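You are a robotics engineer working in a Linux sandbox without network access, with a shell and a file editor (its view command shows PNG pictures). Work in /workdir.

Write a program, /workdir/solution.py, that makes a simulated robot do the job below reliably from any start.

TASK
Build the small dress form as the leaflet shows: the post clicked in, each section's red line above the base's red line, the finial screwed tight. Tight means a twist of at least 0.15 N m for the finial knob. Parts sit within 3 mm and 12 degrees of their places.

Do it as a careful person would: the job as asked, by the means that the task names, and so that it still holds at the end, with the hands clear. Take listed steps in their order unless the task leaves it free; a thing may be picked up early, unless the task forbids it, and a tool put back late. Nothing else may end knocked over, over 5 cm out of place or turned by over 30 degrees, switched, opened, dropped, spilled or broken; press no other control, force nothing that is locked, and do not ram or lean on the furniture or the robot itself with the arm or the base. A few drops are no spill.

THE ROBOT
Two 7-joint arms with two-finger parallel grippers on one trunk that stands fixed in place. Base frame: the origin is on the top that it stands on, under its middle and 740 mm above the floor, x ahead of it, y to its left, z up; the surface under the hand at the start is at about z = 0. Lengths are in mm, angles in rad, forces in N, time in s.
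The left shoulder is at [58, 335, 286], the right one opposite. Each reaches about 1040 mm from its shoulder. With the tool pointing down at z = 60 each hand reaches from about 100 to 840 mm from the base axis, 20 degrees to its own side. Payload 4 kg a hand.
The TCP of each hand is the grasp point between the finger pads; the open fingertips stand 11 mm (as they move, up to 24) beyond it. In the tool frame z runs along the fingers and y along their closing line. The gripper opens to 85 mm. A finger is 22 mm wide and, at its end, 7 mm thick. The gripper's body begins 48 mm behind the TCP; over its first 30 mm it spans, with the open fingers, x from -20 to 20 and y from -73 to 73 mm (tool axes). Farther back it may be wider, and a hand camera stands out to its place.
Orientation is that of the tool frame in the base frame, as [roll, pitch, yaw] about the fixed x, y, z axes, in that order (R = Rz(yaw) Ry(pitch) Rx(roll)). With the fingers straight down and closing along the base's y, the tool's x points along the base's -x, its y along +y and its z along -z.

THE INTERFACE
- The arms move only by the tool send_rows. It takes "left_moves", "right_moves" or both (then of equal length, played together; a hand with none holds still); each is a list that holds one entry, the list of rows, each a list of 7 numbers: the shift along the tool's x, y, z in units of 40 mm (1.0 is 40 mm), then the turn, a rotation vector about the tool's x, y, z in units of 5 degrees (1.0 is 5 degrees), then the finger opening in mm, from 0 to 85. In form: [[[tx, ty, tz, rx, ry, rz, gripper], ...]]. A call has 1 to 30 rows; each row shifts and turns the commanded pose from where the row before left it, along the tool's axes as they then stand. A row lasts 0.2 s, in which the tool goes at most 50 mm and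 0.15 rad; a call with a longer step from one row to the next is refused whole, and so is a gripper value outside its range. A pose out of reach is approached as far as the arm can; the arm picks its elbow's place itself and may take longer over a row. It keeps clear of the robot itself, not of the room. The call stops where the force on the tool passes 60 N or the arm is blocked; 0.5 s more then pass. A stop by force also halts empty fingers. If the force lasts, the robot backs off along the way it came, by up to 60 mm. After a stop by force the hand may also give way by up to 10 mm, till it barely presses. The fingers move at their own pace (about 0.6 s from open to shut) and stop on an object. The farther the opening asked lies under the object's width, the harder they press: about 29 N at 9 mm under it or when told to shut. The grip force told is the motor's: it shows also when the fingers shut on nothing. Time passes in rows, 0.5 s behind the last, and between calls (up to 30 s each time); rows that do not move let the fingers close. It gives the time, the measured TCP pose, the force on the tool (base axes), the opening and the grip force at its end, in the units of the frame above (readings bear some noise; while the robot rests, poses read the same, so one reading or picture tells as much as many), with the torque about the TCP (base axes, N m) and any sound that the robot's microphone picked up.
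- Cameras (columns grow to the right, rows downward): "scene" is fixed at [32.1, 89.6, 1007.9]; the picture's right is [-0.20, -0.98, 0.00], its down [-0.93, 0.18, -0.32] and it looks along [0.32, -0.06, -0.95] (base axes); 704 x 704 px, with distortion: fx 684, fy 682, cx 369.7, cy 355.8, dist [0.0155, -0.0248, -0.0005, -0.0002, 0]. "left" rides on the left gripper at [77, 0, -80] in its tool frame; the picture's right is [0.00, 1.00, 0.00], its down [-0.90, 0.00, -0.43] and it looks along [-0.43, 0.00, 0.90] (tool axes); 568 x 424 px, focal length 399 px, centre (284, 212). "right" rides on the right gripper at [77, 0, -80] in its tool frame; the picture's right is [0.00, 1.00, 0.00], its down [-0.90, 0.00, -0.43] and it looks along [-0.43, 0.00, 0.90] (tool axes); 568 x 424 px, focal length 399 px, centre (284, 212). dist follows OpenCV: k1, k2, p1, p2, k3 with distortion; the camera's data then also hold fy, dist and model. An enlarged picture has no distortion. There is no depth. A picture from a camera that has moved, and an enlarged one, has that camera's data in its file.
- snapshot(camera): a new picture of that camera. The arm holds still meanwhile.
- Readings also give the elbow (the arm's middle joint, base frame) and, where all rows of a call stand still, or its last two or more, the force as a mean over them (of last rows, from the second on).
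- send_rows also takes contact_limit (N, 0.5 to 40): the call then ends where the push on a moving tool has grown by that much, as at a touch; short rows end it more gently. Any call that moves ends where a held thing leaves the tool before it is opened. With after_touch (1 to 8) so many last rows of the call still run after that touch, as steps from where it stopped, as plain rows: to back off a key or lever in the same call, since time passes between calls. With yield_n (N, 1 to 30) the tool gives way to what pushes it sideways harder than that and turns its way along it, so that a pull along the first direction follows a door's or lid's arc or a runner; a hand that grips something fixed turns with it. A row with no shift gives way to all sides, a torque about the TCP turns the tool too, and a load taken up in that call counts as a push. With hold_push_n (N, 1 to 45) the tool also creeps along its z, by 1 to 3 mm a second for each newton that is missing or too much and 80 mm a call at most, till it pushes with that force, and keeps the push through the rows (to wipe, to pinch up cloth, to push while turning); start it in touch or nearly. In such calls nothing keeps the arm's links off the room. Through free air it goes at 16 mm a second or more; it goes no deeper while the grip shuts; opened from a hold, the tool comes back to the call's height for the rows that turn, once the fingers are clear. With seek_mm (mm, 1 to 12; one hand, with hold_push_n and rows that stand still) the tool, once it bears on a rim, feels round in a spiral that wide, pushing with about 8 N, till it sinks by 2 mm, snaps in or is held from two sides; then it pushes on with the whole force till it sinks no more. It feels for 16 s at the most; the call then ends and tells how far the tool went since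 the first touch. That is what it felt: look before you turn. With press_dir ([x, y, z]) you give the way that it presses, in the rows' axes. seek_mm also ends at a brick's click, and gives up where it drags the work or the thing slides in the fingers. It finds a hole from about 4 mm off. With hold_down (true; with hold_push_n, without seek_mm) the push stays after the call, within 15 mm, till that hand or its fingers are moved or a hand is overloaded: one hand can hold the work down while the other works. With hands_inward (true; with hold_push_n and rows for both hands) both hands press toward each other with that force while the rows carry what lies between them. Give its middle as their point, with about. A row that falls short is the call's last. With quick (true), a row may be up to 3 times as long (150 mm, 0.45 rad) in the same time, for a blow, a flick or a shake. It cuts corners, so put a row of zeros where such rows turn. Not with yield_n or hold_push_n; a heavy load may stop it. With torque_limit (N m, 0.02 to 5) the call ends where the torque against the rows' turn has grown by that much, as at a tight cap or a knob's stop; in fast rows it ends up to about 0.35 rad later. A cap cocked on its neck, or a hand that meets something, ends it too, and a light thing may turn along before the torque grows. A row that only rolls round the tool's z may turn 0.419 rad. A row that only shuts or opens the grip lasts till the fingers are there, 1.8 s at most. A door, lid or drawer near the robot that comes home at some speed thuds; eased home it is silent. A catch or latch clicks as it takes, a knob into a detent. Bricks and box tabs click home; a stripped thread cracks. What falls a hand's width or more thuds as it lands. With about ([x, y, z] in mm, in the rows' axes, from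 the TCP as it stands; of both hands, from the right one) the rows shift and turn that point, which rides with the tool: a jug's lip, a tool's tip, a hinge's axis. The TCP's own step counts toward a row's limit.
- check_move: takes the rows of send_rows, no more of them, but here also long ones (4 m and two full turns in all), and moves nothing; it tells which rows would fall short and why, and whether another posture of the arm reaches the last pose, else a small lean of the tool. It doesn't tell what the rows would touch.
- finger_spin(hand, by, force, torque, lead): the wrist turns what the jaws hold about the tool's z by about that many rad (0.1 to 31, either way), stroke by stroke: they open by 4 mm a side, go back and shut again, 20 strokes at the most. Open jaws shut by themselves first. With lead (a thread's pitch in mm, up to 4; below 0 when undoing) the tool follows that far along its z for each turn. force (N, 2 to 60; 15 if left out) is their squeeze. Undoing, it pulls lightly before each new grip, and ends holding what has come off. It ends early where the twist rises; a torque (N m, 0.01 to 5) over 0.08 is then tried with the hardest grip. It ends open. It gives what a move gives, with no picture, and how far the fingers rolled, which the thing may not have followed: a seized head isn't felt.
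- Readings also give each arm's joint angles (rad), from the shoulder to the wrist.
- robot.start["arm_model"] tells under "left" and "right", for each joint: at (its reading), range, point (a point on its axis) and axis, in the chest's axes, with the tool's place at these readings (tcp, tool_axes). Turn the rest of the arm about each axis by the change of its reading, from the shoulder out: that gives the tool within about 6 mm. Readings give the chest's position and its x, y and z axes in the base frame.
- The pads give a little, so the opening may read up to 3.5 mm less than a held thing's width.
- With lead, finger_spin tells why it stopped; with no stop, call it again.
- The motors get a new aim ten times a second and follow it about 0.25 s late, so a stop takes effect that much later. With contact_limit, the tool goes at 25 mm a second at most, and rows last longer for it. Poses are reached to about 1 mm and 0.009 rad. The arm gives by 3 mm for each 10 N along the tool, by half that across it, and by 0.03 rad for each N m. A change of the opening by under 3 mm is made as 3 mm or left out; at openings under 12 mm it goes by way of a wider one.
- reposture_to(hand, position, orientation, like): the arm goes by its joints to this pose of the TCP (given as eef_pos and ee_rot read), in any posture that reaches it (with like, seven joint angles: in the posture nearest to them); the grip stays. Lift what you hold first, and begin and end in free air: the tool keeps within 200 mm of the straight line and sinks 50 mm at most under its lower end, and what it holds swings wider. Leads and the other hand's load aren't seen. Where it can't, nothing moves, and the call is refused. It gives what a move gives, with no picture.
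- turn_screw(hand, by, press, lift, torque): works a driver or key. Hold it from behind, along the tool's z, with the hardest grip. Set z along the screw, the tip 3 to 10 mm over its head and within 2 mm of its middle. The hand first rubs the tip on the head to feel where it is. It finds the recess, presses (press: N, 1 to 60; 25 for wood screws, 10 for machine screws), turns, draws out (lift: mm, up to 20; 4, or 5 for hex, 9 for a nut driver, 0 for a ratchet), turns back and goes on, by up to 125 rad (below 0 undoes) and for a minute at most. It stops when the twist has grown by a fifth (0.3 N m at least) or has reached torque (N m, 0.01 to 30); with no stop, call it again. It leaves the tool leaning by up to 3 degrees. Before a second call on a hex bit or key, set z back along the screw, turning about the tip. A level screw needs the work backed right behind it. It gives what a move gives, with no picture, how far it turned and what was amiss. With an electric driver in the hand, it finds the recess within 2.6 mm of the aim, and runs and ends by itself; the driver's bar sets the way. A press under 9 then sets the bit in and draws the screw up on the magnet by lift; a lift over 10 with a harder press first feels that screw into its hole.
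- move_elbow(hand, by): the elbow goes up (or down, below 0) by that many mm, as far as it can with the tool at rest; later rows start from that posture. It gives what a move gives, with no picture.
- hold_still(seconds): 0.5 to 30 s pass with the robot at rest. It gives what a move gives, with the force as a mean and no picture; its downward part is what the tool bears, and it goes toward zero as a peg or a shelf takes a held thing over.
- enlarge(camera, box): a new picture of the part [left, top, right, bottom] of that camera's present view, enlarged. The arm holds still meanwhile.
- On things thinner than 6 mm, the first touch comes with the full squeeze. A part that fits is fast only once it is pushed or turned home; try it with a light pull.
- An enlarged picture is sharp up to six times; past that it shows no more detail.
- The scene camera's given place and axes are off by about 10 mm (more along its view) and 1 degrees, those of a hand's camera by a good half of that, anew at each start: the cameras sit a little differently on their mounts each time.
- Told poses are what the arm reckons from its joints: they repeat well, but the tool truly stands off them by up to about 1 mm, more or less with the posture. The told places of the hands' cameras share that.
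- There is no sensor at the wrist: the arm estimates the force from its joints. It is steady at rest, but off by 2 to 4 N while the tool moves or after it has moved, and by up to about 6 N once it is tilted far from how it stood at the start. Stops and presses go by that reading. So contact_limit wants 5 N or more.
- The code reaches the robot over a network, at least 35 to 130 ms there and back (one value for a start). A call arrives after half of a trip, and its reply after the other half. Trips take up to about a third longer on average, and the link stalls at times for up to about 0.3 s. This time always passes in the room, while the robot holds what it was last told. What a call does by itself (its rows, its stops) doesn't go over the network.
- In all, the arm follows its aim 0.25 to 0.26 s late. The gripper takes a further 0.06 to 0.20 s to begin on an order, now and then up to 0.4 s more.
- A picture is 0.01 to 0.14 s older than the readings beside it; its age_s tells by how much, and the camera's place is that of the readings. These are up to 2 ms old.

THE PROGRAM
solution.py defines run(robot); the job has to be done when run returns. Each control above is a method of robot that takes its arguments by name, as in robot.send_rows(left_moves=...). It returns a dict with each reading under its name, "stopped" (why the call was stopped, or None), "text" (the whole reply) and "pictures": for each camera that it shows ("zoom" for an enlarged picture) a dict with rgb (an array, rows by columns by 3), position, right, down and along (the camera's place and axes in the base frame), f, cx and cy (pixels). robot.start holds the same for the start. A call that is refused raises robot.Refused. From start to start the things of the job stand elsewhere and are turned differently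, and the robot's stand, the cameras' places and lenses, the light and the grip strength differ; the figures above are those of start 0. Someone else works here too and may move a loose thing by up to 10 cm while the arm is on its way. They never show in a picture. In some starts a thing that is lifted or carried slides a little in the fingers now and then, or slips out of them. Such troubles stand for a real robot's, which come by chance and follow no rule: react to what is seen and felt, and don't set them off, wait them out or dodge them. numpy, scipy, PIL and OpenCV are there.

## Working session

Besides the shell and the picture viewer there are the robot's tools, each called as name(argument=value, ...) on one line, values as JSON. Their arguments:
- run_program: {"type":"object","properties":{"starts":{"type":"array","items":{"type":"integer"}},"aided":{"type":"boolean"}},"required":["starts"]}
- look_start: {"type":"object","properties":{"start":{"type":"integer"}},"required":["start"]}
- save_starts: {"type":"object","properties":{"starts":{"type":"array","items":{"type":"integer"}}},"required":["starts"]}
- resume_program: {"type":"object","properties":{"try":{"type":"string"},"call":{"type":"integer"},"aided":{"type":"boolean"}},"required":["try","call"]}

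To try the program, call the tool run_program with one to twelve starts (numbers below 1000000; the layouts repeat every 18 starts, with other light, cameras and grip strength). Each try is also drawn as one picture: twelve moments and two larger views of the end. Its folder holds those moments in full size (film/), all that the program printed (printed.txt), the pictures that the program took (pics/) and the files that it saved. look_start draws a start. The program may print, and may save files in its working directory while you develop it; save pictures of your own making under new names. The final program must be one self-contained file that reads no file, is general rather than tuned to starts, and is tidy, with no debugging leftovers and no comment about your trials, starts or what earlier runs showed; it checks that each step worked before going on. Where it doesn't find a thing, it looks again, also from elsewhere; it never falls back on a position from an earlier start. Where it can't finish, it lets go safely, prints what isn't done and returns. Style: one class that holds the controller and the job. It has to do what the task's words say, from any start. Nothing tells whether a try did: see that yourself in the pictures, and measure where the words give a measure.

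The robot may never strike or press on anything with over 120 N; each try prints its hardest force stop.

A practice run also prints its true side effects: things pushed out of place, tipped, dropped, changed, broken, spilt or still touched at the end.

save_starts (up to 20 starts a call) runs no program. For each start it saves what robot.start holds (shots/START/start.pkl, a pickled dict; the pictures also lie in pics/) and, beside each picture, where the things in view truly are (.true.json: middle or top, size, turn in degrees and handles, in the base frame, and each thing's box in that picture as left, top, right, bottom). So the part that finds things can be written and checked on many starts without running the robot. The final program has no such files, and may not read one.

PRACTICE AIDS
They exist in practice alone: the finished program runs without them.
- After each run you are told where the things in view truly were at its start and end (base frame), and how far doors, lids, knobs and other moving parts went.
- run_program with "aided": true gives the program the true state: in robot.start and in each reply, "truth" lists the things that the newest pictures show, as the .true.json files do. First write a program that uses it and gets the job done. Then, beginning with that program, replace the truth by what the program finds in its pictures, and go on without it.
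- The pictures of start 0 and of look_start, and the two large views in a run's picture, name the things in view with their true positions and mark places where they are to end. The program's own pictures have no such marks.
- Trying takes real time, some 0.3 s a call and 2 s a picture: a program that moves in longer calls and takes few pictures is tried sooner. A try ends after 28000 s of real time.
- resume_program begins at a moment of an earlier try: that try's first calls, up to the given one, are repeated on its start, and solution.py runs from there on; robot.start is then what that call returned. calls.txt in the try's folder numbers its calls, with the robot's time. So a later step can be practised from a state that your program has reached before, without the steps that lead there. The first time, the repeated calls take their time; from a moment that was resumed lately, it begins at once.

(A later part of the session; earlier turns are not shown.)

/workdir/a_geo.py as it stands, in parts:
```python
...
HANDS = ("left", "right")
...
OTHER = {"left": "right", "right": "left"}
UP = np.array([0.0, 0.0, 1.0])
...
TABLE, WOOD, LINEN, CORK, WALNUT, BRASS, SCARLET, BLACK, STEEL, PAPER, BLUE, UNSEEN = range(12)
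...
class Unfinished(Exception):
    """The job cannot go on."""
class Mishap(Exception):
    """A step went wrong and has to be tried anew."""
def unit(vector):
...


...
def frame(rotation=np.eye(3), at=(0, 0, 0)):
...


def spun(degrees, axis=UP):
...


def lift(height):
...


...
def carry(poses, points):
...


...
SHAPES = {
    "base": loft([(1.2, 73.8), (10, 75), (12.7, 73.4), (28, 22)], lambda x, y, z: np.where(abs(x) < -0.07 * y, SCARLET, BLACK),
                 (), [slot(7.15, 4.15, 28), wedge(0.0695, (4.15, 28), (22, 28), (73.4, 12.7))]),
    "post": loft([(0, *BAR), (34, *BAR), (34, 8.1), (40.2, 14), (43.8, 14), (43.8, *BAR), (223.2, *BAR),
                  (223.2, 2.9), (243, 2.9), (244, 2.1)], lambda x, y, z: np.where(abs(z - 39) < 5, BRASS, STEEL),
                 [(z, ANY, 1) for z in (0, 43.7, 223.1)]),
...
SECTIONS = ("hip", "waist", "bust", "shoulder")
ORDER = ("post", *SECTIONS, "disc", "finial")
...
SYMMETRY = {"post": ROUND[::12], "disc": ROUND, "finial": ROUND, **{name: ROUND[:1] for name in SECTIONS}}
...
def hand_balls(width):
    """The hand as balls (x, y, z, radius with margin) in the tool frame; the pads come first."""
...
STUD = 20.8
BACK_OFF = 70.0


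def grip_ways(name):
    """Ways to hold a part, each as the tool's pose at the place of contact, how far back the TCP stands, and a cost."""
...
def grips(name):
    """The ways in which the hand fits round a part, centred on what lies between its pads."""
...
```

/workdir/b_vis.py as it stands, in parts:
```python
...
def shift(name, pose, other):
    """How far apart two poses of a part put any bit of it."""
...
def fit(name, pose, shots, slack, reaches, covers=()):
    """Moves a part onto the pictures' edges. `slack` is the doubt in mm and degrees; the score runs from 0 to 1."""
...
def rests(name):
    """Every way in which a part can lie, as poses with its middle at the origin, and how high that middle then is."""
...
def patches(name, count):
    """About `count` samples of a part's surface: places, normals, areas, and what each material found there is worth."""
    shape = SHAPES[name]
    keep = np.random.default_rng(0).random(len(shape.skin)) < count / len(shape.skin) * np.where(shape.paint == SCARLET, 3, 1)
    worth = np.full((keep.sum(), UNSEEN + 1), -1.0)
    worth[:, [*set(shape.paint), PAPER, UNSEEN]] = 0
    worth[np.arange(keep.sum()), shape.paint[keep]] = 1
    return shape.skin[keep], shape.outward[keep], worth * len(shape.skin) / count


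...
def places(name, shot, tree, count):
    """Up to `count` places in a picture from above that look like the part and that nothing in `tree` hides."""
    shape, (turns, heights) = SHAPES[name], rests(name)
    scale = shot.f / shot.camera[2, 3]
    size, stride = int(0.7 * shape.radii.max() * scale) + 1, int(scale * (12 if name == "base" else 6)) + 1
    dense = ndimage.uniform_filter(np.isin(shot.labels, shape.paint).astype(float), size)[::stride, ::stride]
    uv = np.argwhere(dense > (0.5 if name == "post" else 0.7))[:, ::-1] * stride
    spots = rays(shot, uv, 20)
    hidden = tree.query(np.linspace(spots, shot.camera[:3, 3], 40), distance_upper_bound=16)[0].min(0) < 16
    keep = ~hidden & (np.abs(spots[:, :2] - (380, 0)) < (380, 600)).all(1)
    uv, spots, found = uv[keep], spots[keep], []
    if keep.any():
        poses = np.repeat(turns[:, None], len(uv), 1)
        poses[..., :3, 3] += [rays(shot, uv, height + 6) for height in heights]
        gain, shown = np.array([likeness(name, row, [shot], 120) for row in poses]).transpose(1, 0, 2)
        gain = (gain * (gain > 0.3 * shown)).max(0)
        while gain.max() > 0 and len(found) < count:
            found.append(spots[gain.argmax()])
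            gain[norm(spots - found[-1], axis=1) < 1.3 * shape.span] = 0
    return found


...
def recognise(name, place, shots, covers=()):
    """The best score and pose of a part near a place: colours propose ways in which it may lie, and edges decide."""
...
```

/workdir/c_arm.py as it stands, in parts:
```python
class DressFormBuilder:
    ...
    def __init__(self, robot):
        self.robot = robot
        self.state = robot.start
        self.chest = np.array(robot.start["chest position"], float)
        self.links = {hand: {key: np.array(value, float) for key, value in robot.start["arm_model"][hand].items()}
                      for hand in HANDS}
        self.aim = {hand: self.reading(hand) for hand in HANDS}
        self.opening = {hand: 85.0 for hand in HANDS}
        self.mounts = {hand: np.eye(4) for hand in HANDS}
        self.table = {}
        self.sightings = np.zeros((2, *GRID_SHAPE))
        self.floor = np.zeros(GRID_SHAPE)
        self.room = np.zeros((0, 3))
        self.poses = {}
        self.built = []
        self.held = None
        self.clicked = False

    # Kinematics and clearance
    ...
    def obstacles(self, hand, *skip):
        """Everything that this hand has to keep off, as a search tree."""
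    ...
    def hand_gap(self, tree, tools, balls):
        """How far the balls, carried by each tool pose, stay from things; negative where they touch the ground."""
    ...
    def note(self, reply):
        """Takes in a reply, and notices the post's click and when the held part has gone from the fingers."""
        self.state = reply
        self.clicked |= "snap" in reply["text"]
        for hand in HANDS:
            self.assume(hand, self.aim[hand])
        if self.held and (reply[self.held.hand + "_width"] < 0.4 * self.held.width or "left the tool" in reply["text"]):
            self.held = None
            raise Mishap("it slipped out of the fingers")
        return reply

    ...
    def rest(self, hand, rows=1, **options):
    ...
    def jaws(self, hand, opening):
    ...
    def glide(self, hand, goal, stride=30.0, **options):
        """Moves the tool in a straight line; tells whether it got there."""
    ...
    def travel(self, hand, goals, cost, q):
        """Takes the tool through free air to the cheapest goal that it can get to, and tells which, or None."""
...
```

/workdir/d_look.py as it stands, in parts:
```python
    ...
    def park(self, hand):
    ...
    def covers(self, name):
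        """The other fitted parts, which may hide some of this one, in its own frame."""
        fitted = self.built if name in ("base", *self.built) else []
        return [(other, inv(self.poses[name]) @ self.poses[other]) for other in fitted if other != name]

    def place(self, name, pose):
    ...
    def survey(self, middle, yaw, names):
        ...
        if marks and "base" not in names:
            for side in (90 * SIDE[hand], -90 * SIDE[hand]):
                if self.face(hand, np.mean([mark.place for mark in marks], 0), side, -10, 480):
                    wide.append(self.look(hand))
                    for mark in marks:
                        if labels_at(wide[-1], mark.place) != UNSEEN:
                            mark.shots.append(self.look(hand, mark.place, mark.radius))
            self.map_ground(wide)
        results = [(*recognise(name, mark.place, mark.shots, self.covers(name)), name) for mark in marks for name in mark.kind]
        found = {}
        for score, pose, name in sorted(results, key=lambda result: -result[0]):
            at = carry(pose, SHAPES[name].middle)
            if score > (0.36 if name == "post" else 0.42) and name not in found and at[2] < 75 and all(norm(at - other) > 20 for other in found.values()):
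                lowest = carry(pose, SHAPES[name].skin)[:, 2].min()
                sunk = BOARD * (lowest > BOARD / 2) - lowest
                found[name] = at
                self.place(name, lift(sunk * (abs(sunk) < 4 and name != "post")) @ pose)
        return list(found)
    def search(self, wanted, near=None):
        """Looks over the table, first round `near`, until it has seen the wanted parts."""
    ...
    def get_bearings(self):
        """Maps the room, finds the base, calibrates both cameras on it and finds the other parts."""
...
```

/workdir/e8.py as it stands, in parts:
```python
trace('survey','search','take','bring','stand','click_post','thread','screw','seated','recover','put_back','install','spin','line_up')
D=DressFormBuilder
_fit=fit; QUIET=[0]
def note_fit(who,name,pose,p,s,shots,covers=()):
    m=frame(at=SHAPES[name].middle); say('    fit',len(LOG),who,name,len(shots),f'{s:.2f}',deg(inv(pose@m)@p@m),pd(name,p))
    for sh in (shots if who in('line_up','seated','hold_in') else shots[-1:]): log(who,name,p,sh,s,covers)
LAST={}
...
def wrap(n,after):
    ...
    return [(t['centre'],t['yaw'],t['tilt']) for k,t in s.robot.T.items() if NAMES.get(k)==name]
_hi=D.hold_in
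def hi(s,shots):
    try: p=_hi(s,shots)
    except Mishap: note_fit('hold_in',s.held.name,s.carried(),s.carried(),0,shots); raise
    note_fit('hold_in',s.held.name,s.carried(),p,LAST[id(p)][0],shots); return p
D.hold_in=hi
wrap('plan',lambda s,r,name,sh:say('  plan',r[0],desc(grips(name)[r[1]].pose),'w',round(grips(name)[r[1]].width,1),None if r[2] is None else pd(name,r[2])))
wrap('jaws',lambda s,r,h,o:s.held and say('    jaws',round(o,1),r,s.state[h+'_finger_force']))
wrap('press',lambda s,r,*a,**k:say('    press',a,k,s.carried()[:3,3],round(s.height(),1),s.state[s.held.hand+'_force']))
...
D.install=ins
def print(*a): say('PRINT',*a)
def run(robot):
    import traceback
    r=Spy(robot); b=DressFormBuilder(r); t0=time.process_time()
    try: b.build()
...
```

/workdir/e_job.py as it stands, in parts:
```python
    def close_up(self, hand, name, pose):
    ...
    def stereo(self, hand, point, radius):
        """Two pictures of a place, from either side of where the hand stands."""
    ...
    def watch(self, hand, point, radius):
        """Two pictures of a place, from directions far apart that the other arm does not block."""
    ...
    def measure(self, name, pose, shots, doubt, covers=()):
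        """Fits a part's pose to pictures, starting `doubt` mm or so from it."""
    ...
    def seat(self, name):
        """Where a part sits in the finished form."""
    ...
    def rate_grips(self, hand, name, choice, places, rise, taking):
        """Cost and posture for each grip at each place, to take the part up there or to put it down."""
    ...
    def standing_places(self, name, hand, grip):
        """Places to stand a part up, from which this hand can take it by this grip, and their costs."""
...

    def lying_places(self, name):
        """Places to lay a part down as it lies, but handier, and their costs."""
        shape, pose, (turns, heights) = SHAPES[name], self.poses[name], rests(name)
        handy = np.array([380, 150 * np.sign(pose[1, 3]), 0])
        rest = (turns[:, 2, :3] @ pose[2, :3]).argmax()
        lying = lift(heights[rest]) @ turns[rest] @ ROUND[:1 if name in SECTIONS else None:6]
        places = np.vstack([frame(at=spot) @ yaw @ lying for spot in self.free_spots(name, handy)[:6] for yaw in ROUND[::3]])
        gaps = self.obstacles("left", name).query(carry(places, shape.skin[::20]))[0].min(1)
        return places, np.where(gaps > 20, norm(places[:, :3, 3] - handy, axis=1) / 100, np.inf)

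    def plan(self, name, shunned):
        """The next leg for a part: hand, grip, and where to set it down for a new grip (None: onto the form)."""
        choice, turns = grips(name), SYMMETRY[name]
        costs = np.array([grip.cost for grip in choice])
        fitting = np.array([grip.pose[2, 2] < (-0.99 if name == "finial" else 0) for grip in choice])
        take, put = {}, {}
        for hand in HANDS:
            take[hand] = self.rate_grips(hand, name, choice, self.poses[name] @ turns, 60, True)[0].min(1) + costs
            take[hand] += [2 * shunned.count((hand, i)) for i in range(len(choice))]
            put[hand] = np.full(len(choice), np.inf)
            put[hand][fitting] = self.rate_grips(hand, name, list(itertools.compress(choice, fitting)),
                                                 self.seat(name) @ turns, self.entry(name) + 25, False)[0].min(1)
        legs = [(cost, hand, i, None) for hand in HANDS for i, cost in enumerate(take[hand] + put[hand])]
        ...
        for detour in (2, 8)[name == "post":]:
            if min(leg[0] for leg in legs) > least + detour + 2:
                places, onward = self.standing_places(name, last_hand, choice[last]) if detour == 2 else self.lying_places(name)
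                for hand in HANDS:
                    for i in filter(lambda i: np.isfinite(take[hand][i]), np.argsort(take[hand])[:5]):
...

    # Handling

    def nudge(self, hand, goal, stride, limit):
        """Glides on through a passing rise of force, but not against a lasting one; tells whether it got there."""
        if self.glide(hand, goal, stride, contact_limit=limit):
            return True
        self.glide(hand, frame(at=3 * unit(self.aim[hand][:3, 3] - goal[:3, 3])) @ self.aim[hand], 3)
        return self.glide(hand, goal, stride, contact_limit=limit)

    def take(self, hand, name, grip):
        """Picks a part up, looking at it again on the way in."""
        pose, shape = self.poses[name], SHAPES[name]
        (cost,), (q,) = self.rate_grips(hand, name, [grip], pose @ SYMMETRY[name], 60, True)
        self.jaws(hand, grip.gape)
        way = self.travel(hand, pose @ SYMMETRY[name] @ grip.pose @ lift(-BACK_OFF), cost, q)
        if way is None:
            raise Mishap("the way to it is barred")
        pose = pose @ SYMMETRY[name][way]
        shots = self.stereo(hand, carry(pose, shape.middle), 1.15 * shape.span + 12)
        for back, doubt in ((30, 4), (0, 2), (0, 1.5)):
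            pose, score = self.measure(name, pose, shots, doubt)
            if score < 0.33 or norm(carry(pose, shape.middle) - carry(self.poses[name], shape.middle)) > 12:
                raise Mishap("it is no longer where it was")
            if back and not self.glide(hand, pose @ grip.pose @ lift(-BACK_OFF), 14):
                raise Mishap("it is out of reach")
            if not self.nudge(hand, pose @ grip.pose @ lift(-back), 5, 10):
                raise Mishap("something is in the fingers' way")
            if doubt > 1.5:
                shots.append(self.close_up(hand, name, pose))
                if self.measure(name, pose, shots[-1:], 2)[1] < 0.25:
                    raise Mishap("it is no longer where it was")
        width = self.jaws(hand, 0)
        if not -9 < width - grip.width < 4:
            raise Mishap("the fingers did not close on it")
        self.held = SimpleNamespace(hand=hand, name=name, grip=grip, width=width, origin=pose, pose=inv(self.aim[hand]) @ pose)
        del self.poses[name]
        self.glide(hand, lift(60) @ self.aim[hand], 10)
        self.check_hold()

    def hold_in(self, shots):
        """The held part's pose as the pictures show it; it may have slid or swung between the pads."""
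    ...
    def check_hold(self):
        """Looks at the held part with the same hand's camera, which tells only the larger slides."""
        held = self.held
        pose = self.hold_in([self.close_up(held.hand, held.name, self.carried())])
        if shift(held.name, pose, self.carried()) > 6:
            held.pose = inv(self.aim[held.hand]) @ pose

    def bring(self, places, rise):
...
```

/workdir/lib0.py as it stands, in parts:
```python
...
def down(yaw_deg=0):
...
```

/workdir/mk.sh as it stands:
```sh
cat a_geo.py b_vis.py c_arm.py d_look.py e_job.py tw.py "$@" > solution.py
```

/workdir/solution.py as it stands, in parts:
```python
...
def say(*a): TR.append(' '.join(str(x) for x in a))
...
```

View /workdir/runs/027_start4/log0.png

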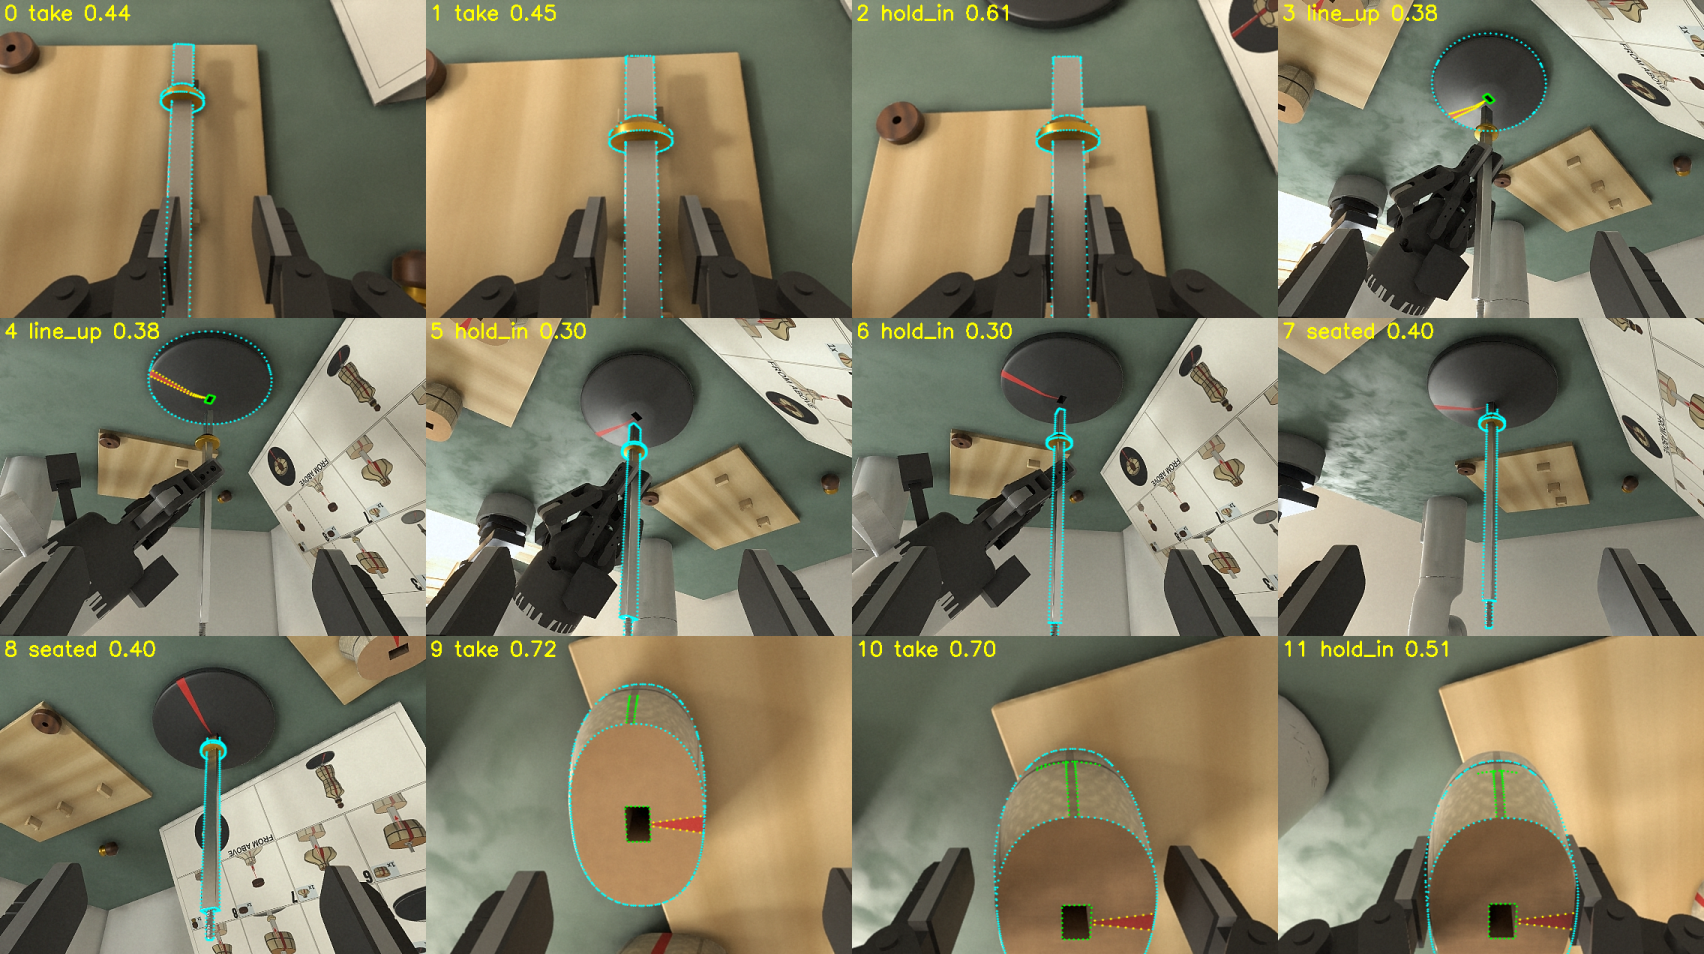

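View /workdir/runs/027_start4/log1.png

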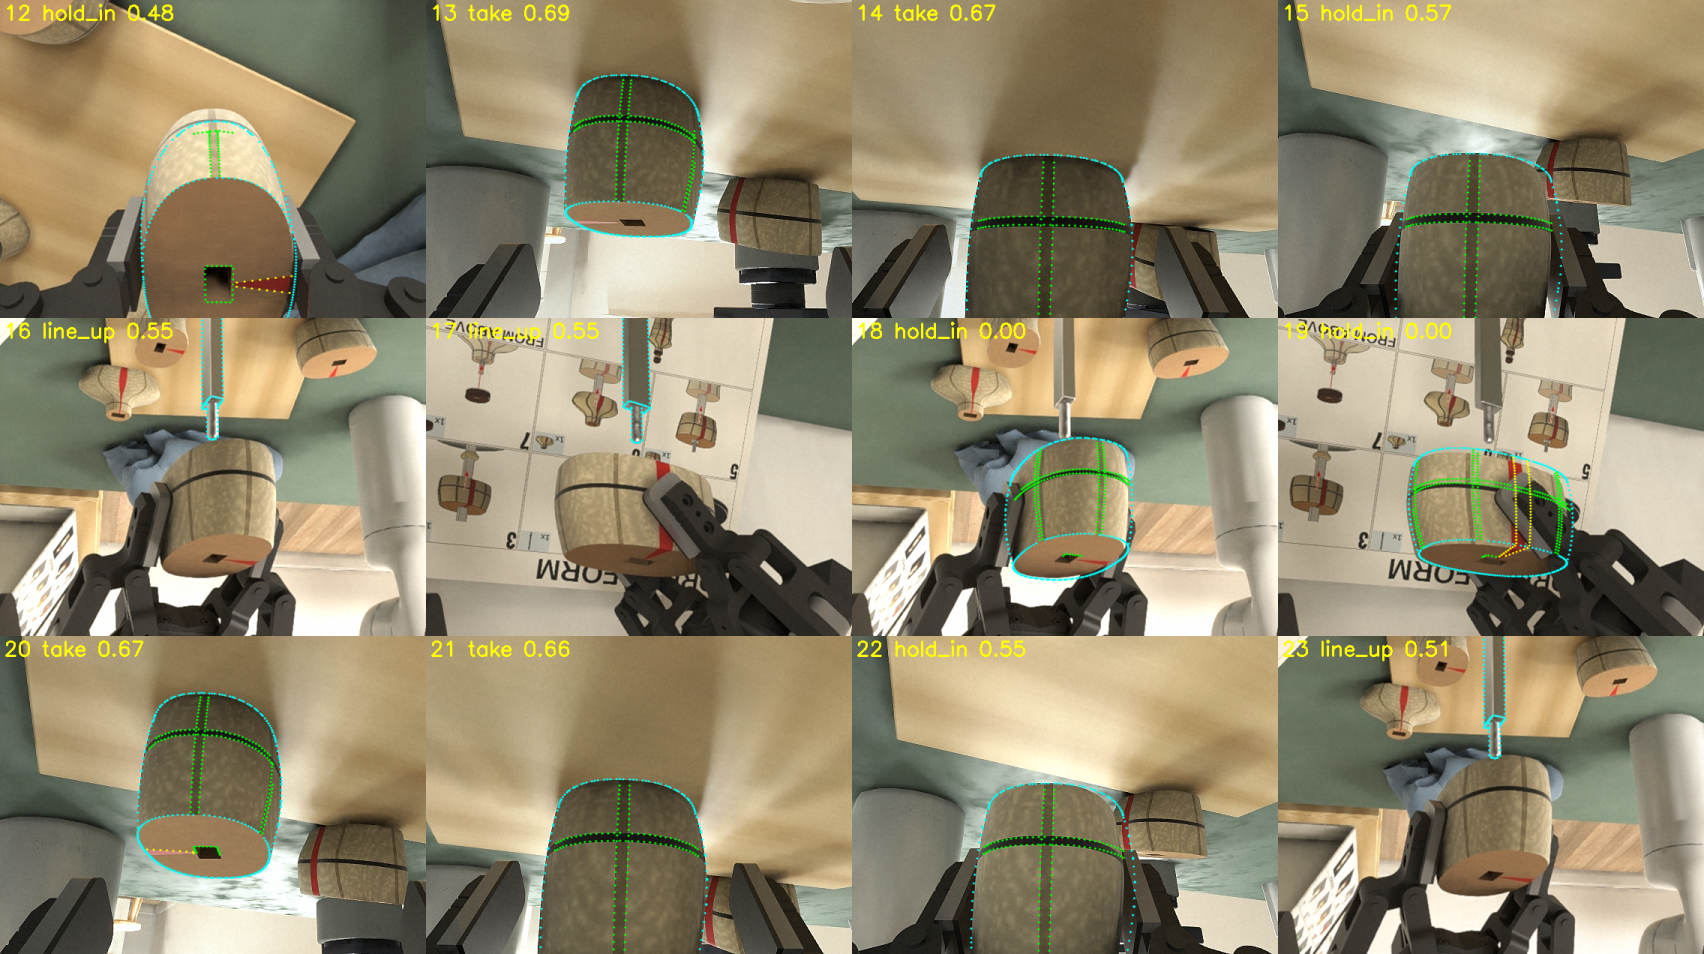

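```bash
cd /workdir; for n in 1 4; do echo "=== $n"; grep -B9 -A22 "\] thread" runs/027_start$n/trace.txt | grep -v "rec \|survey\|fit .* take" | cut -c1-170 | head -40; grep PRINT runs/027_start$n/trace.txt | sort | uniq -c; tail -4 runs/027_start$n/trace.txt | cut -c1-200; done; grep "PRINT\|  plan\|thud" runs/027_start2/trace.txt | cut -c1-150
```

```text
=== 1
      3 PRINT hip: it does not sit in the fingers as it should; trying again
      1 PRINT hip: there is no view of it; trying again
    raise Unfinished("cannot find the " + " and the ".join(sorted(wanted)))
<run_path>.Unfinished: cannot find the hip

END calls 558 t 1175.8 cpu 400 ['post']
=== 4
      6 PRINT hip: it does not sit in the fingers as it should; trying again
      1 PRINT hip: the way on is barred; trying again
    raise Unfinished("cannot find the " + " and the ".join(sorted(wanted)))
<run_path>.Unfinished: cannot find the hip

END calls 772 t 1617.6 cpu 454 ['post']
  plan right y90 L-45 [ 0.  9. 89.] w 13.6 None
PRINT post: it does not sit in the fingers as it should; trying again
  plan right y90 L-35 [ 0.  7. 91.] w 13.6 None
  plan right y180 L-45 [-8.  2. 29.] w 55.0 None
PRINT hip: it does not sit in the fingers as it should; trying again
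  plan left y180 L-38 [ 0.  2. 29.] w 55.0 [172.  108.   22.5] tilt 0.0 yaw 120.0
  plan right y180 L-38 [-8.  2. 29.] w 55.0 None
PRINT hip: it does not sit in the fingers as it should; trying again
  plan right y180 L-38 [-16.   2.  29.] w 55.0 None
PRINT hip: it does not sit in the fingers as it should; trying again
  plan right y180 L-45 [-16.   2.  29.] w 55.0 None
PRINT hip: it does not sit in the fingers as it should; trying again
  plan right y0 L60 [-8.  2. 29.] w 55.0 None
PRINT hip: it does not sit in the fingers as it should; trying again
  plan right y0 L52 [-16.   2.  29.] w 55.0 None
PRINT hip: it does not sit in the fingers as it should; trying again
  plan right y0 L60 [-16.   2.  29.] w 55.0 None
PRINT hip: it does not sit in the fingers as it should; trying again
  plan right y0 L52 [-8.  2. 29.] w 55.0 None
PRINT hip: the way on is barred; trying again
  plan right y0 L70 [-8.  2. 29.] w 55.0 None
PRINT hip: it does not sit in the fingers as it should; trying again
```

```bash
cd /workdir; python3 - <<'EOF'
def sub(f,a,b):
    s=open(f).read(); assert s.count(a)==1,(f,a,s.count(a)); open(f,'w').write(s.replace(a,b))
sub('b_vis.py','''    worth[:, [*set(shape.paint), PAPER, UNSEEN]] = 0''','''    worth[:, [*set(shape.paint), PAPER, UNSEEN, *(LINEN, CORK) * (name == "base")]] = 0''')
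sub('b_vis.py','''    size, stride = int(0.7 * shape.radii.max() * scale) + 1, int(scale * (12 if name == "base" else 6)) + 1
''','''    window, pitch, share = {"base": (2, 12, 0.3), "post": (0.7, 6, 0.5)}.get(name, (0.7, 6, 0.7))
    size, stride = int(window * shape.radii.max() * scale) + 1, int(pitch * scale) + 1
''')
sub('b_vis.py','dense > (0.5 if name == "post" else 0.7)','dense > share')
sub('c_arm.py','''        if self.held and (reply[self.held.hand + "_width"] < 0.4 * self.held.width or "left the tool" in reply["text"]):
            self.held = None
''','''        held = self.held
        if held and (reply[held.hand + "_width"] < 0.4 * held.width or reply[held.hand + "_finger_force"] < 0.8
                     or "left the tool" in reply["text"]):
            self.held = None
''')
sub('c_arm.py','''        self.clicked = False
''','''        self.busy = HANDS[0]
        self.clicked = self.tight = False
''')
s=open('e_job.py').read()
a=s.index('    # Handling')
s=s[:a]+'''    # Handling

    def nudge(self, hand, goal, stride, limit):
        """Glides on through a passing rise of force, but not against a lasting one; tells whether it got there."""
        if self.glide(hand, goal, stride, contact_limit=limit):
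            return True
        self.glide(hand, frame(at=3 * unit(self.aim[hand][:3, 3] - goal[:3, 3])) @ self.aim[hand], 3)
        return self.glide(hand, goal, stride, contact_limit=limit)

    def take(self, hand, name, grip):
        """Closes the fingers on a part, looking at it again on the way in."""
        pose, shape = self.poses[name], SHAPES[name]
        covers = self.covers(name) if self.begun(name, pose) else []
        (cost,), (q,) = self.rate_grips(hand, name, [grip], pose @ SYMMETRY[name], 60, True)
        self.busy = hand
        self.jaws(hand, grip.gape)
        way = self.travel(hand, pose @ SYMMETRY[name] @ grip.pose @ lift(-BACK_OFF), cost, q)
        if way is None:
            raise Mishap("the way to it is barred")
        pose = pose @ SYMMETRY[name][way]
        shots = self.stereo(hand, carry(pose, shape.middle), 1.15 * shape.span + 12)
        for back, doubt in ((30, 4), (0, 2), (0, 1.5)):
            pose, score = self.measure(name, pose, shots, doubt, covers)
            if score < 0.3 or norm(carry(pose, shape.middle) - carry(self.poses[name], shape.middle)) > 12:
                raise Mishap("it is no longer where it was")
            if back and not self.glide(hand, pose @ grip.pose @ lift(-BACK_OFF), 14):
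                raise Mishap("it is out of reach")
            if not self.nudge(hand, pose @ grip.pose @ lift(-back), 5, 10):
                raise Mishap("something is in the fingers' way")
            if doubt > 1.5:
                shots.append(self.close_up(hand, name, pose))
                if self.measure(name, pose, shots[-1:], 2, covers)[1] < 0.25:
                    raise Mishap("it is no longer where it was")
        width = self.jaws(hand, 0)
        if not -9 < width - grip.width < 4:
            raise Mishap("the fingers did not close on it")
        if name in SECTIONS:
            self.jaws(hand, width - EASE)
        self.held = SimpleNamespace(hand=hand, name=name, grip=grip, width=width, origin=pose, pose=inv(self.aim[hand]) @ pose)
        del self.poses[name]

    def carried(self):
        return self.aim[self.held.hand] @ self.held.pose

    def hold_in(self, shots):
        """Measures how the held part sits between the pads, where it may have slid or swung."""
        held, tool = self.held, self.aim[self.held.hand]
        pose, score = self.measure(held.name, self.carried(), shots, 4)
        if score < 0.5:
            slides = [frame(at=(x, 0, z)) @ spun(angle, (0, 1, 0))
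                      for x, z in ((0, 0), (-8, 0), (8, 0), (0, 8)) for angle in (-12, 0, 12)]
            fits = [self.measure(held.name, tool @ slide @ held.pose, shots, 4) for slide in slides]
            pose, score = max([(pose, score + 0.03), *fits], key=lambda result: result[1])
        if score < 0.22:
            raise Mishap("it does not sit in the fingers as it should")
        held.pose = inv(tool) @ pose

    def check_hold(self):
        """Looks at the held part with the same hand's camera, which tells only the larger slides."""
        shots = [self.close_up(self.held.hand, self.held.name, self.carried())]
        if self.measure(self.held.name, self.carried(), shots, 2)[1] < 0.4:
            self.hold_in(shots)

    def hoist(self):
        self.glide(self.held.hand, lift(60) @ self.aim[self.held.hand], 10)
        self.check_hold()

    def bring(self, places, rise):
        """Carries the held part to `rise` over the easiest of the places, and tells which that is."""
        held = self.held
        grip = SimpleNamespace(pose=inv(held.pose), width=held.grip.width, gape=held.grip.gape)
        for spare in (1.5, 8):
            (cost,), (q,) = self.rate_grips(held.hand, held.name, [grip], lift(spare) @ places, rise - spare, False)
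            way = self.travel(held.hand, lift(rise) @ places @ grip.pose, cost, q)
            if way is not None:
                return places[way]
        raise Mishap("the way on is barred")

    def steer(self, pose, stride, limit):
        """Moves the held part straight to a pose; tells whether it got there without touching."""
        return self.nudge(self.held.hand, pose @ inv(self.held.pose), stride, limit)

    def release(self):
        held = self.held
        self.poses[held.name], self.held = self.carried(), None
        self.withdraw(held.hand, held.grip.gape)

    def withdraw(self, hand, gape):
        """Opens the fingers and backs them off, unless that leads toward something."""
        self.jaws(hand, gape)
        tools = self.aim[hand] @ np.array([lift(0), lift(-BACK_OFF)])
        before, after = self.hand_gap(self.obstacles(hand), tools, hand_balls(round(gape)))
        if after > min(before, 0):
            self.glide(hand, tools[1], 12)

    def set_down(self, place):
        """Lowers the held part onto a place on the table or a board, and lets go."""
        if self.steer(lift(5) @ place, 5, 8):
            self.steer(lift(-5) @ place, 0.8, 5)
        self.release()

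    def put_back(self):
        """Lays the held part down where it came from, or else on a free spot."""
        held = self.held
        self.park(OTHER[held.hand])
        try:
            place = self.bring(held.origin[None], 60) if not self.begun(held.name, held.origin) else None
        except Mishap:
            place = None
        if place is None:
            places, costs = self.lying_places(held.name, held.origin)
            place = self.bring(places[np.isfinite(costs)], 60)
        self.set_down(place)

    # The steps of the leaflet

    def height(self):
        """How far the held part is over its seat."""
        return (self.carried() - self.seat(self.held.name))[2, 3]

    def lower(self, height, stride, limit):
        """Moves the held part straight down to a height over its seat; tells whether it is there."""
        return self.height() < height + 1 or self.steer(lift(height - self.height()) @ self.carried(), stride, limit)

    def press(self, force, **options):
        """Pushes the held part straight down."""
        hand = self.held.hand
        self.rest(hand, 3, hold_push_n=force, press_dir=(-self.aim[hand][2, :3]).tolist(), **options)
        self.aim[hand] = frame(self.aim[hand][:3, :3], self.state[hand + "_eef_pos"])

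    def watch_foot(self, hand, name, pose):
        shape = SHAPES[name]
        return self.watch(hand, carry(pose, UP * min(shape.height / 4, 15)), min(2.4 * shape.span, 75))

    def line_up(self, turned):
        """Brings the held part to just over its entry, by what the free hand's camera shows of it and of the form."""
        held = self.held
        anchor, entry = "base" if held.name == "post" else "post", self.entry(held.name)
        for _ in range(3):
            shots = self.watch_foot(OTHER[held.hand], held.name, lift(-10) @ self.carried())
            found, score = fit(anchor, self.poses[anchor], shots, (4, 4, 1, 0.05, 0.05, 0.3), (8, 5, 3, 2, 1.5, 1, 1),
                               self.covers(anchor))
            if score < 0.25:
                raise Mishap(f"the {anchor} is no longer where it was")
            self.place("base", found @ inv(self.poses[anchor]) @ self.poses["base"])
            self.hold_in(shots)
            goal = lift(entry + HOVER) @ self.seat(held.name) @ turned
            near = shift(held.name, self.carried(), goal) < 7
            self.steer(goal, 5, 10)
            if near:
                return self.lower(entry + 3, 3, 8)
        raise Mishap("it cannot be lined up")

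    def click_post(self):
        """Feels the held post into the base and pushes until it clicks; tells whether it did."""
        self.clicked = False
        if not self.lower(6, 1.5, 7):
            self.press(15, seek_mm=3)
        for force in (30, 42):
            if self.height() < 10 and not self.clicked:
                self.press(force)
        return self.clicked

    def thread(self):
        """Lowers the held part over the post until it rests on its seat; tells whether it did."""
        hand, engaged = self.held.hand, max(2, self.entry(self.held.name) - STUD - 8)
        for _ in range(3):
            if self.lower(engaged, 1.5, 6):
                self.lower(5, 4, 12)
                self.glide(hand, lift(-3 - self.height()) @ self.aim[hand], 1, contact_limit=7)
                return True
            self.press(8, seek_mm=3)
        return False

    def spin(self, hand, by, torque):
        reply = self.note(self.robot.finger_spin(hand=hand, by=by, force=15, lead=1.0, torque=torque))
        return "rose to the torque" in reply["text"]

    def screw(self):
        """Sets the held finial on the stud and turns it until it is tight; tells whether it found the stud."""
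        held = self.held
        self.lower(2, 0.7, 5)
        if self.height() > 8.5:
            self.press(8, seek_mm=3)
        if self.height() > 8.5:
            return False
        self.held = None
        self.tight = any(self.spin(held.hand, 25, 0.21) for _ in range(4)) and self.spin(held.hand, 3, 0.3)
        self.poses["finial"] = self.seat("finial")
        return True

    def mount(self):
        """Puts the held part on the form and lets go of it."""
        held = self.held
        step = {"post": self.click_post, "finial": self.screw}.get(held.name, self.thread)
        hover = self.entry(held.name) + HOVER
        if not (self.begun(held.name, held.origin) and step()):
            self.hoist()
            turned = inv(self.seat(held.name)) @ self.bring(self.seat(held.name) @ SYMMETRY[held.name], hover)
            for _ in range(3):
                self.line_up(turned)
                if step():
                    break
                self.glide(held.hand, lift(hover - self.height()) @ self.aim[held.hand], 5)
            else:
                raise Mishap("it does not go into its place")
        self.poses[held.name], self.held = self.seat(held.name), None
        self.withdraw(held.hand, held.grip.gape)

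    def begun(self, name, pose):
        """Whether a part in this pose is on the form, however loosely."""
        off = inv(self.seat(name)) @ pose
        return norm(off[:2, 3]) < 8 and off[2, 2] > 0.9 and off[2, 3] > -5

    def done(self, name):
        off = inv(self.seat(name)) @ self.poses[name]
        return (self.begun(name, self.poses[name]) and off[2, 3] < 2.5 and (name not in SECTIONS or off[0, 0] > 0.985)
                and {"post": self.clicked, "finial": self.tight}.get(name, True))

    def locate(self, name):
        """Finds where a part has got to: on its seat, caught on the stud, or somewhere on the table."""
        near = self.poses.get(name, self.aim[self.busy])[:3, 3]
        self.park(self.busy)
        for height in (0, self.entry(name) - STUD)[:1 + (name in SECTIONS)]:
            self.poses[name] = start = lift(height) @ self.seat(name)
            shots = self.watch_foot(OTHER[self.busy], name, start)
            for guess in (start, lift(5) @ start, *(start @ spun(angle) for angle in (-20, 20) if height)):
                self.poses[name], score = self.measure(name, guess, shots, 4, self.covers(name))
                if score > 0.35 and self.begun(name, self.poses[name]):
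                    return
        del self.poses[name]
        self.search([name], near)

    def recover(self, name):
        """Empties the hand, gets it clear, and finds the base and the part anew."""
        if self.held:
            self.put_back()
        else:
            self.withdraw(self.busy, self.opening[self.busy] or 45)
        base = self.poses["base"]
        self.search(["base"], base[:3, 3])
        if norm((self.poses["base"] - base)[:3, 3]) < 5:
            self.place("base", base)
        self.locate(name)

    def advance(self, name, shunned):
        """Takes a part one leg on: onto the form, or to a place on the table where it gets a new grip."""
        for hand in HANDS:
            self.park(hand)
        hand, choice, place = self.plan(name, shunned)
        shunned.append((hand, choice))
        self.take(hand, name, grips(name)[choice])
        if place is None:
            self.mount()
            self.locate(name)
            return
        self.hoist()
        self.bring(place[None], 60)
        self.check_hold()
        self.set_down(place)
        shunned.pop()
        if place[2, 2] < 0.99:
            self.search([name], place[:3, 3])

    def install(self, name):
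        shunned, astray = [], False
        for _ in range(16):
            try:
                self.recover(name) if astray else self.advance(name, shunned)
                astray = False
            except Mishap as mishap:
                print(f"{name}: {mishap}; trying again")
                astray = True
            if not astray and self.done(name):
                self.poses[name] = self.seat(name)
                self.built.append(name)
                return
        raise Unfinished(f"the {name} would not go on")

    def build(self):
        self.get_bearings()
        for name in ORDER:
            self.install(name)
        for hand in HANDS:
            self.park(hand)
'''
s=s.replace('''    def lying_places(self, name):
        """Places to lay a part down as it lies, but handier, and their costs."""
        shape, pose, (turns, heights) = SHAPES[name], self.poses[name], rests(name)''','''    def lying_places(self, name, pose):
        """Places to lay a part down as it lies in `pose`, but handier, and their costs."""
        shape, (turns, heights) = SHAPES[name], rests(name)''')
s=s.replace('''                places, onward = self.standing_places(name, last_hand, choice[last]) if detour == 2 else self.lying_places(name)
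''','''                places, onward = (self.standing_places(name, last_hand, choice[last]) if detour == 2
                                  else self.lying_places(name, self.poses[name]))
''')
s=s.replace('self.entry(name) + 25, False)','self.entry(name) + HOVER, False)')
open('e_job.py','w').write(s)
sub('a_geo.py','BACK_OFF = 70.0\n','BACK_OFF = 70.0\nHOVER = 20.0\nEASE = 0.5\n')
sub('d_look.py','''        """The other fitted parts, which may hide some of this one, in its own frame."""
        fitted = self.built if name in ("base", *self.built) else []
        return [(other, inv(self.poses[name]) @ self.poses[other]) for other in fitted if other != name]
''','''        """The other parts of the form, which may hide some of this one, in its own frame."""
        return [(other, inv(self.poses[name]) @ self.poses[other]) for other in ("base", *self.built) if other != name]
''')
sub('d_look.py','''        results = [(*recognise(name, mark.place, mark.shots, self.covers(name)), name) for mark in marks for name in mark.kind]
''','''        covers = self.covers("base") if "base" in names else []
        results = [(*recognise(name, mark.place, mark.shots, covers), name) for mark in marks for name in mark.kind]
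''')
s=open('e8.py').read()
a=s.index('_hi=D.hold_in'); b=s.index("wrap('plan'")
s=s[:a]+'''_hi=D.hold_in
def hi(s,shots):
    p0=s.carried()
    try: _hi(s,shots)
    except Mishap: note_fit('hold_in',s.held.name,p0,p0,0,shots); raise
    note_fit('hold_in',s.held.name,p0,s.carried(),_fit(s.held.name,s.carried(),shots,[.01]*6,(1,))[1],shots)
D.hold_in=hi
'''+s[b:]
s=s.replace("'stand',","'set_down',").replace("'seated','recover'","'locate','recover'").replace("('line_up','seated','hold_in')","('line_up','locate','hold_in')")
s=s.replace("def print(*a): say('PRINT',*a)","NM=[0]\ndef print(*a):\n    say('PRINT',*a); NM[0]+=1\n    if NM[0]>5: raise RuntimeError('too many')")
s=s.replace("wrap('jaws',lambda s,r,h,o:s.held and say(","wrap('jaws',lambda s,r,h,o:s.state[h+'_finger_force']>.5 and say(")
open('e8.py','w').write(s)
EOF
sh mk.sh e8.py; python3 -m pyflakes solution.py 2>/dev/null | head; python3 -c "import ast;ast.parse(open('solution.py').read())"
```

```text
(no output)
```

run_program(starts=[1,2], aided=true)

```text
start 1: the program ran to its end; ended at 715 s after 356 calls; force stops 0; side effects: none; picture: runs/028_start1/film.png
truly, at the start (base frame, mm): dress form base middle [320.0, -50.0, 14.0], turned -94.0 degrees; hip section middle [194.0, 261.0, 32.0], turned 128.0 degrees; waist section middle [453.0, 209.0, 23.0], turned -98.0 degrees; bust section middle [191.0, 141.0, 30.0], turned -112.0 degrees; shoulder section middle [393.0, 322.0, 30.0], turned 122.0 degrees; neck disc middle [304.0, -376.0, 14.0], turned -88.0 degrees; form post middle [360.0, -335.0, 27.0], turned 0.0 degrees; finial knob middle [240.0, -379.0, 22.0], turned 68.0 degrees; dress form leaflet middle [542.0, -107.0, 133.0], turned -91.0 degrees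; torso parts board middle [276.0, 195.0, 5.0], turned -85.0 degrees; post parts board middle [315.0, -335.0, 14.0], turned -90.0 degrees; blue sample shorts middle [300.0, 493.0, 31.0], its own corners (two of the hem, then the upper outer ends) [[258.0, 453.0, 1.0], [385.0, 481.0, 2.0], [350.0, 530.0, 2.0], [214.0, 540.0, 1.0]], the middle of its top edge [303.0, 601.0, 4.0], 23% lying open
truly, at the end (base frame, mm): dress form base middle [320.0, -50.0, 14.0], turned -94.0 degrees; hip section middle [322.0, -51.0, 77.0], turned -94.0 degrees; waist section middle [320.0, -50.0, 122.0], turned -93.0 degrees; bust section middle [191.0, 141.0, 30.0], turned -112.0 degrees; shoulder section middle [393.0, 322.0, 30.0], turned 122.0 degrees; neck disc middle [304.0, -376.0, 14.0], turned -88.0 degrees; form post middle [320.0, -50.0, 132.0], turned 85.0 degrees; finial knob middle [243.0, -380.0, 23.0], turned 16.0 degrees; torso parts board middle [276.0, 195.0, 5.0], turned -85.0 degrees; dress form leaflet middle [542.0, -107.0, 133.0], turned -91.0 degrees

start 2: the program ran to its end; ended at 2180 s after 893 calls; force stops 1, the hardest at 74 N; side effects: none; picture: runs/028_start2/film.png
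truly, at the start (base frame, mm): dress form base middle [392.0, -39.0, 14.0], turned 100.0 degrees; hip section middle [232.0, 346.0, 32.0], turned 146.0 degrees; waist section middle [444.0, 200.0, 32.0], turned 62.0 degrees; bust section middle [242.0, 214.0, 30.0], turned -137.0 degrees; shoulder section middle [417.0, 325.0, 33.0], turned -112.0 degrees; neck disc middle [309.0, -418.0, 14.0], turned 29.0 degrees; form post middle [403.0, -295.0, 27.0], turned 6.0 degrees; finial knob middle [272.0, -297.0, 22.0], turned -18.0 degrees; dress form leaflet middle [618.0, -54.0, 133.0], turned -89.0 degrees; post parts board middle [358.0, -300.0, 14.0], turned -84.0 degrees; torso parts board middle [344.0, 221.0, 5.0], turned -86.0 degrees; blue sample shorts middle [349.0, 493.0, 31.0], its own corners (two of the hem, then the upper outer ends) [[308.0, 453.0, 1.0], [435.0, 481.0, 2.0], [399.0, 530.0, 2.0], [264.0, 540.0, 1.0]], the middle of its top edge [353.0, 601.0, 4.0], 23% lying open
truly, at the end (base frame, mm): dress form base middle [392.0, -38.0, 14.0], turned 101.0 degrees; hip section middle [291.0, -2.0, 28.0], turned 170.0 degrees; waist section middle [284.0, -47.0, 28.0], turned 170.0 degrees; bust section middle [276.0, -89.0, 29.0], turned 170.0 degrees; shoulder section middle [269.0, -134.0, 26.0], turned 170.0 degrees; neck disc middle [264.0, -162.0, 25.0], turned 174.0 degrees; form post middle [282.0, -57.0, 28.0], turned 170.0 degrees; finial knob middle [261.0, -184.0, 25.0], turned 172.0 degrees; post parts board middle [358.0, -300.0, 14.0], turned -84.0 degrees; dress form leaflet middle [618.0, -54.0, 133.0], turned -89.0 degrees; torso parts board middle [351.0, 243.0, 5.0], turned -84.0 degrees; blue sample shorts middle [349.0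, 493.0, 31.0], its own corners (two of the hem, then the upper outer ends) [[308.0, 453.0, 1.0], [435.0, 481.0, 2.0], [399.0, 530.0, 2.0], [264.0, 540.0, 1.0]], the middle of its top edge [353.0, 601.0, 4.0], 23% lying open
```

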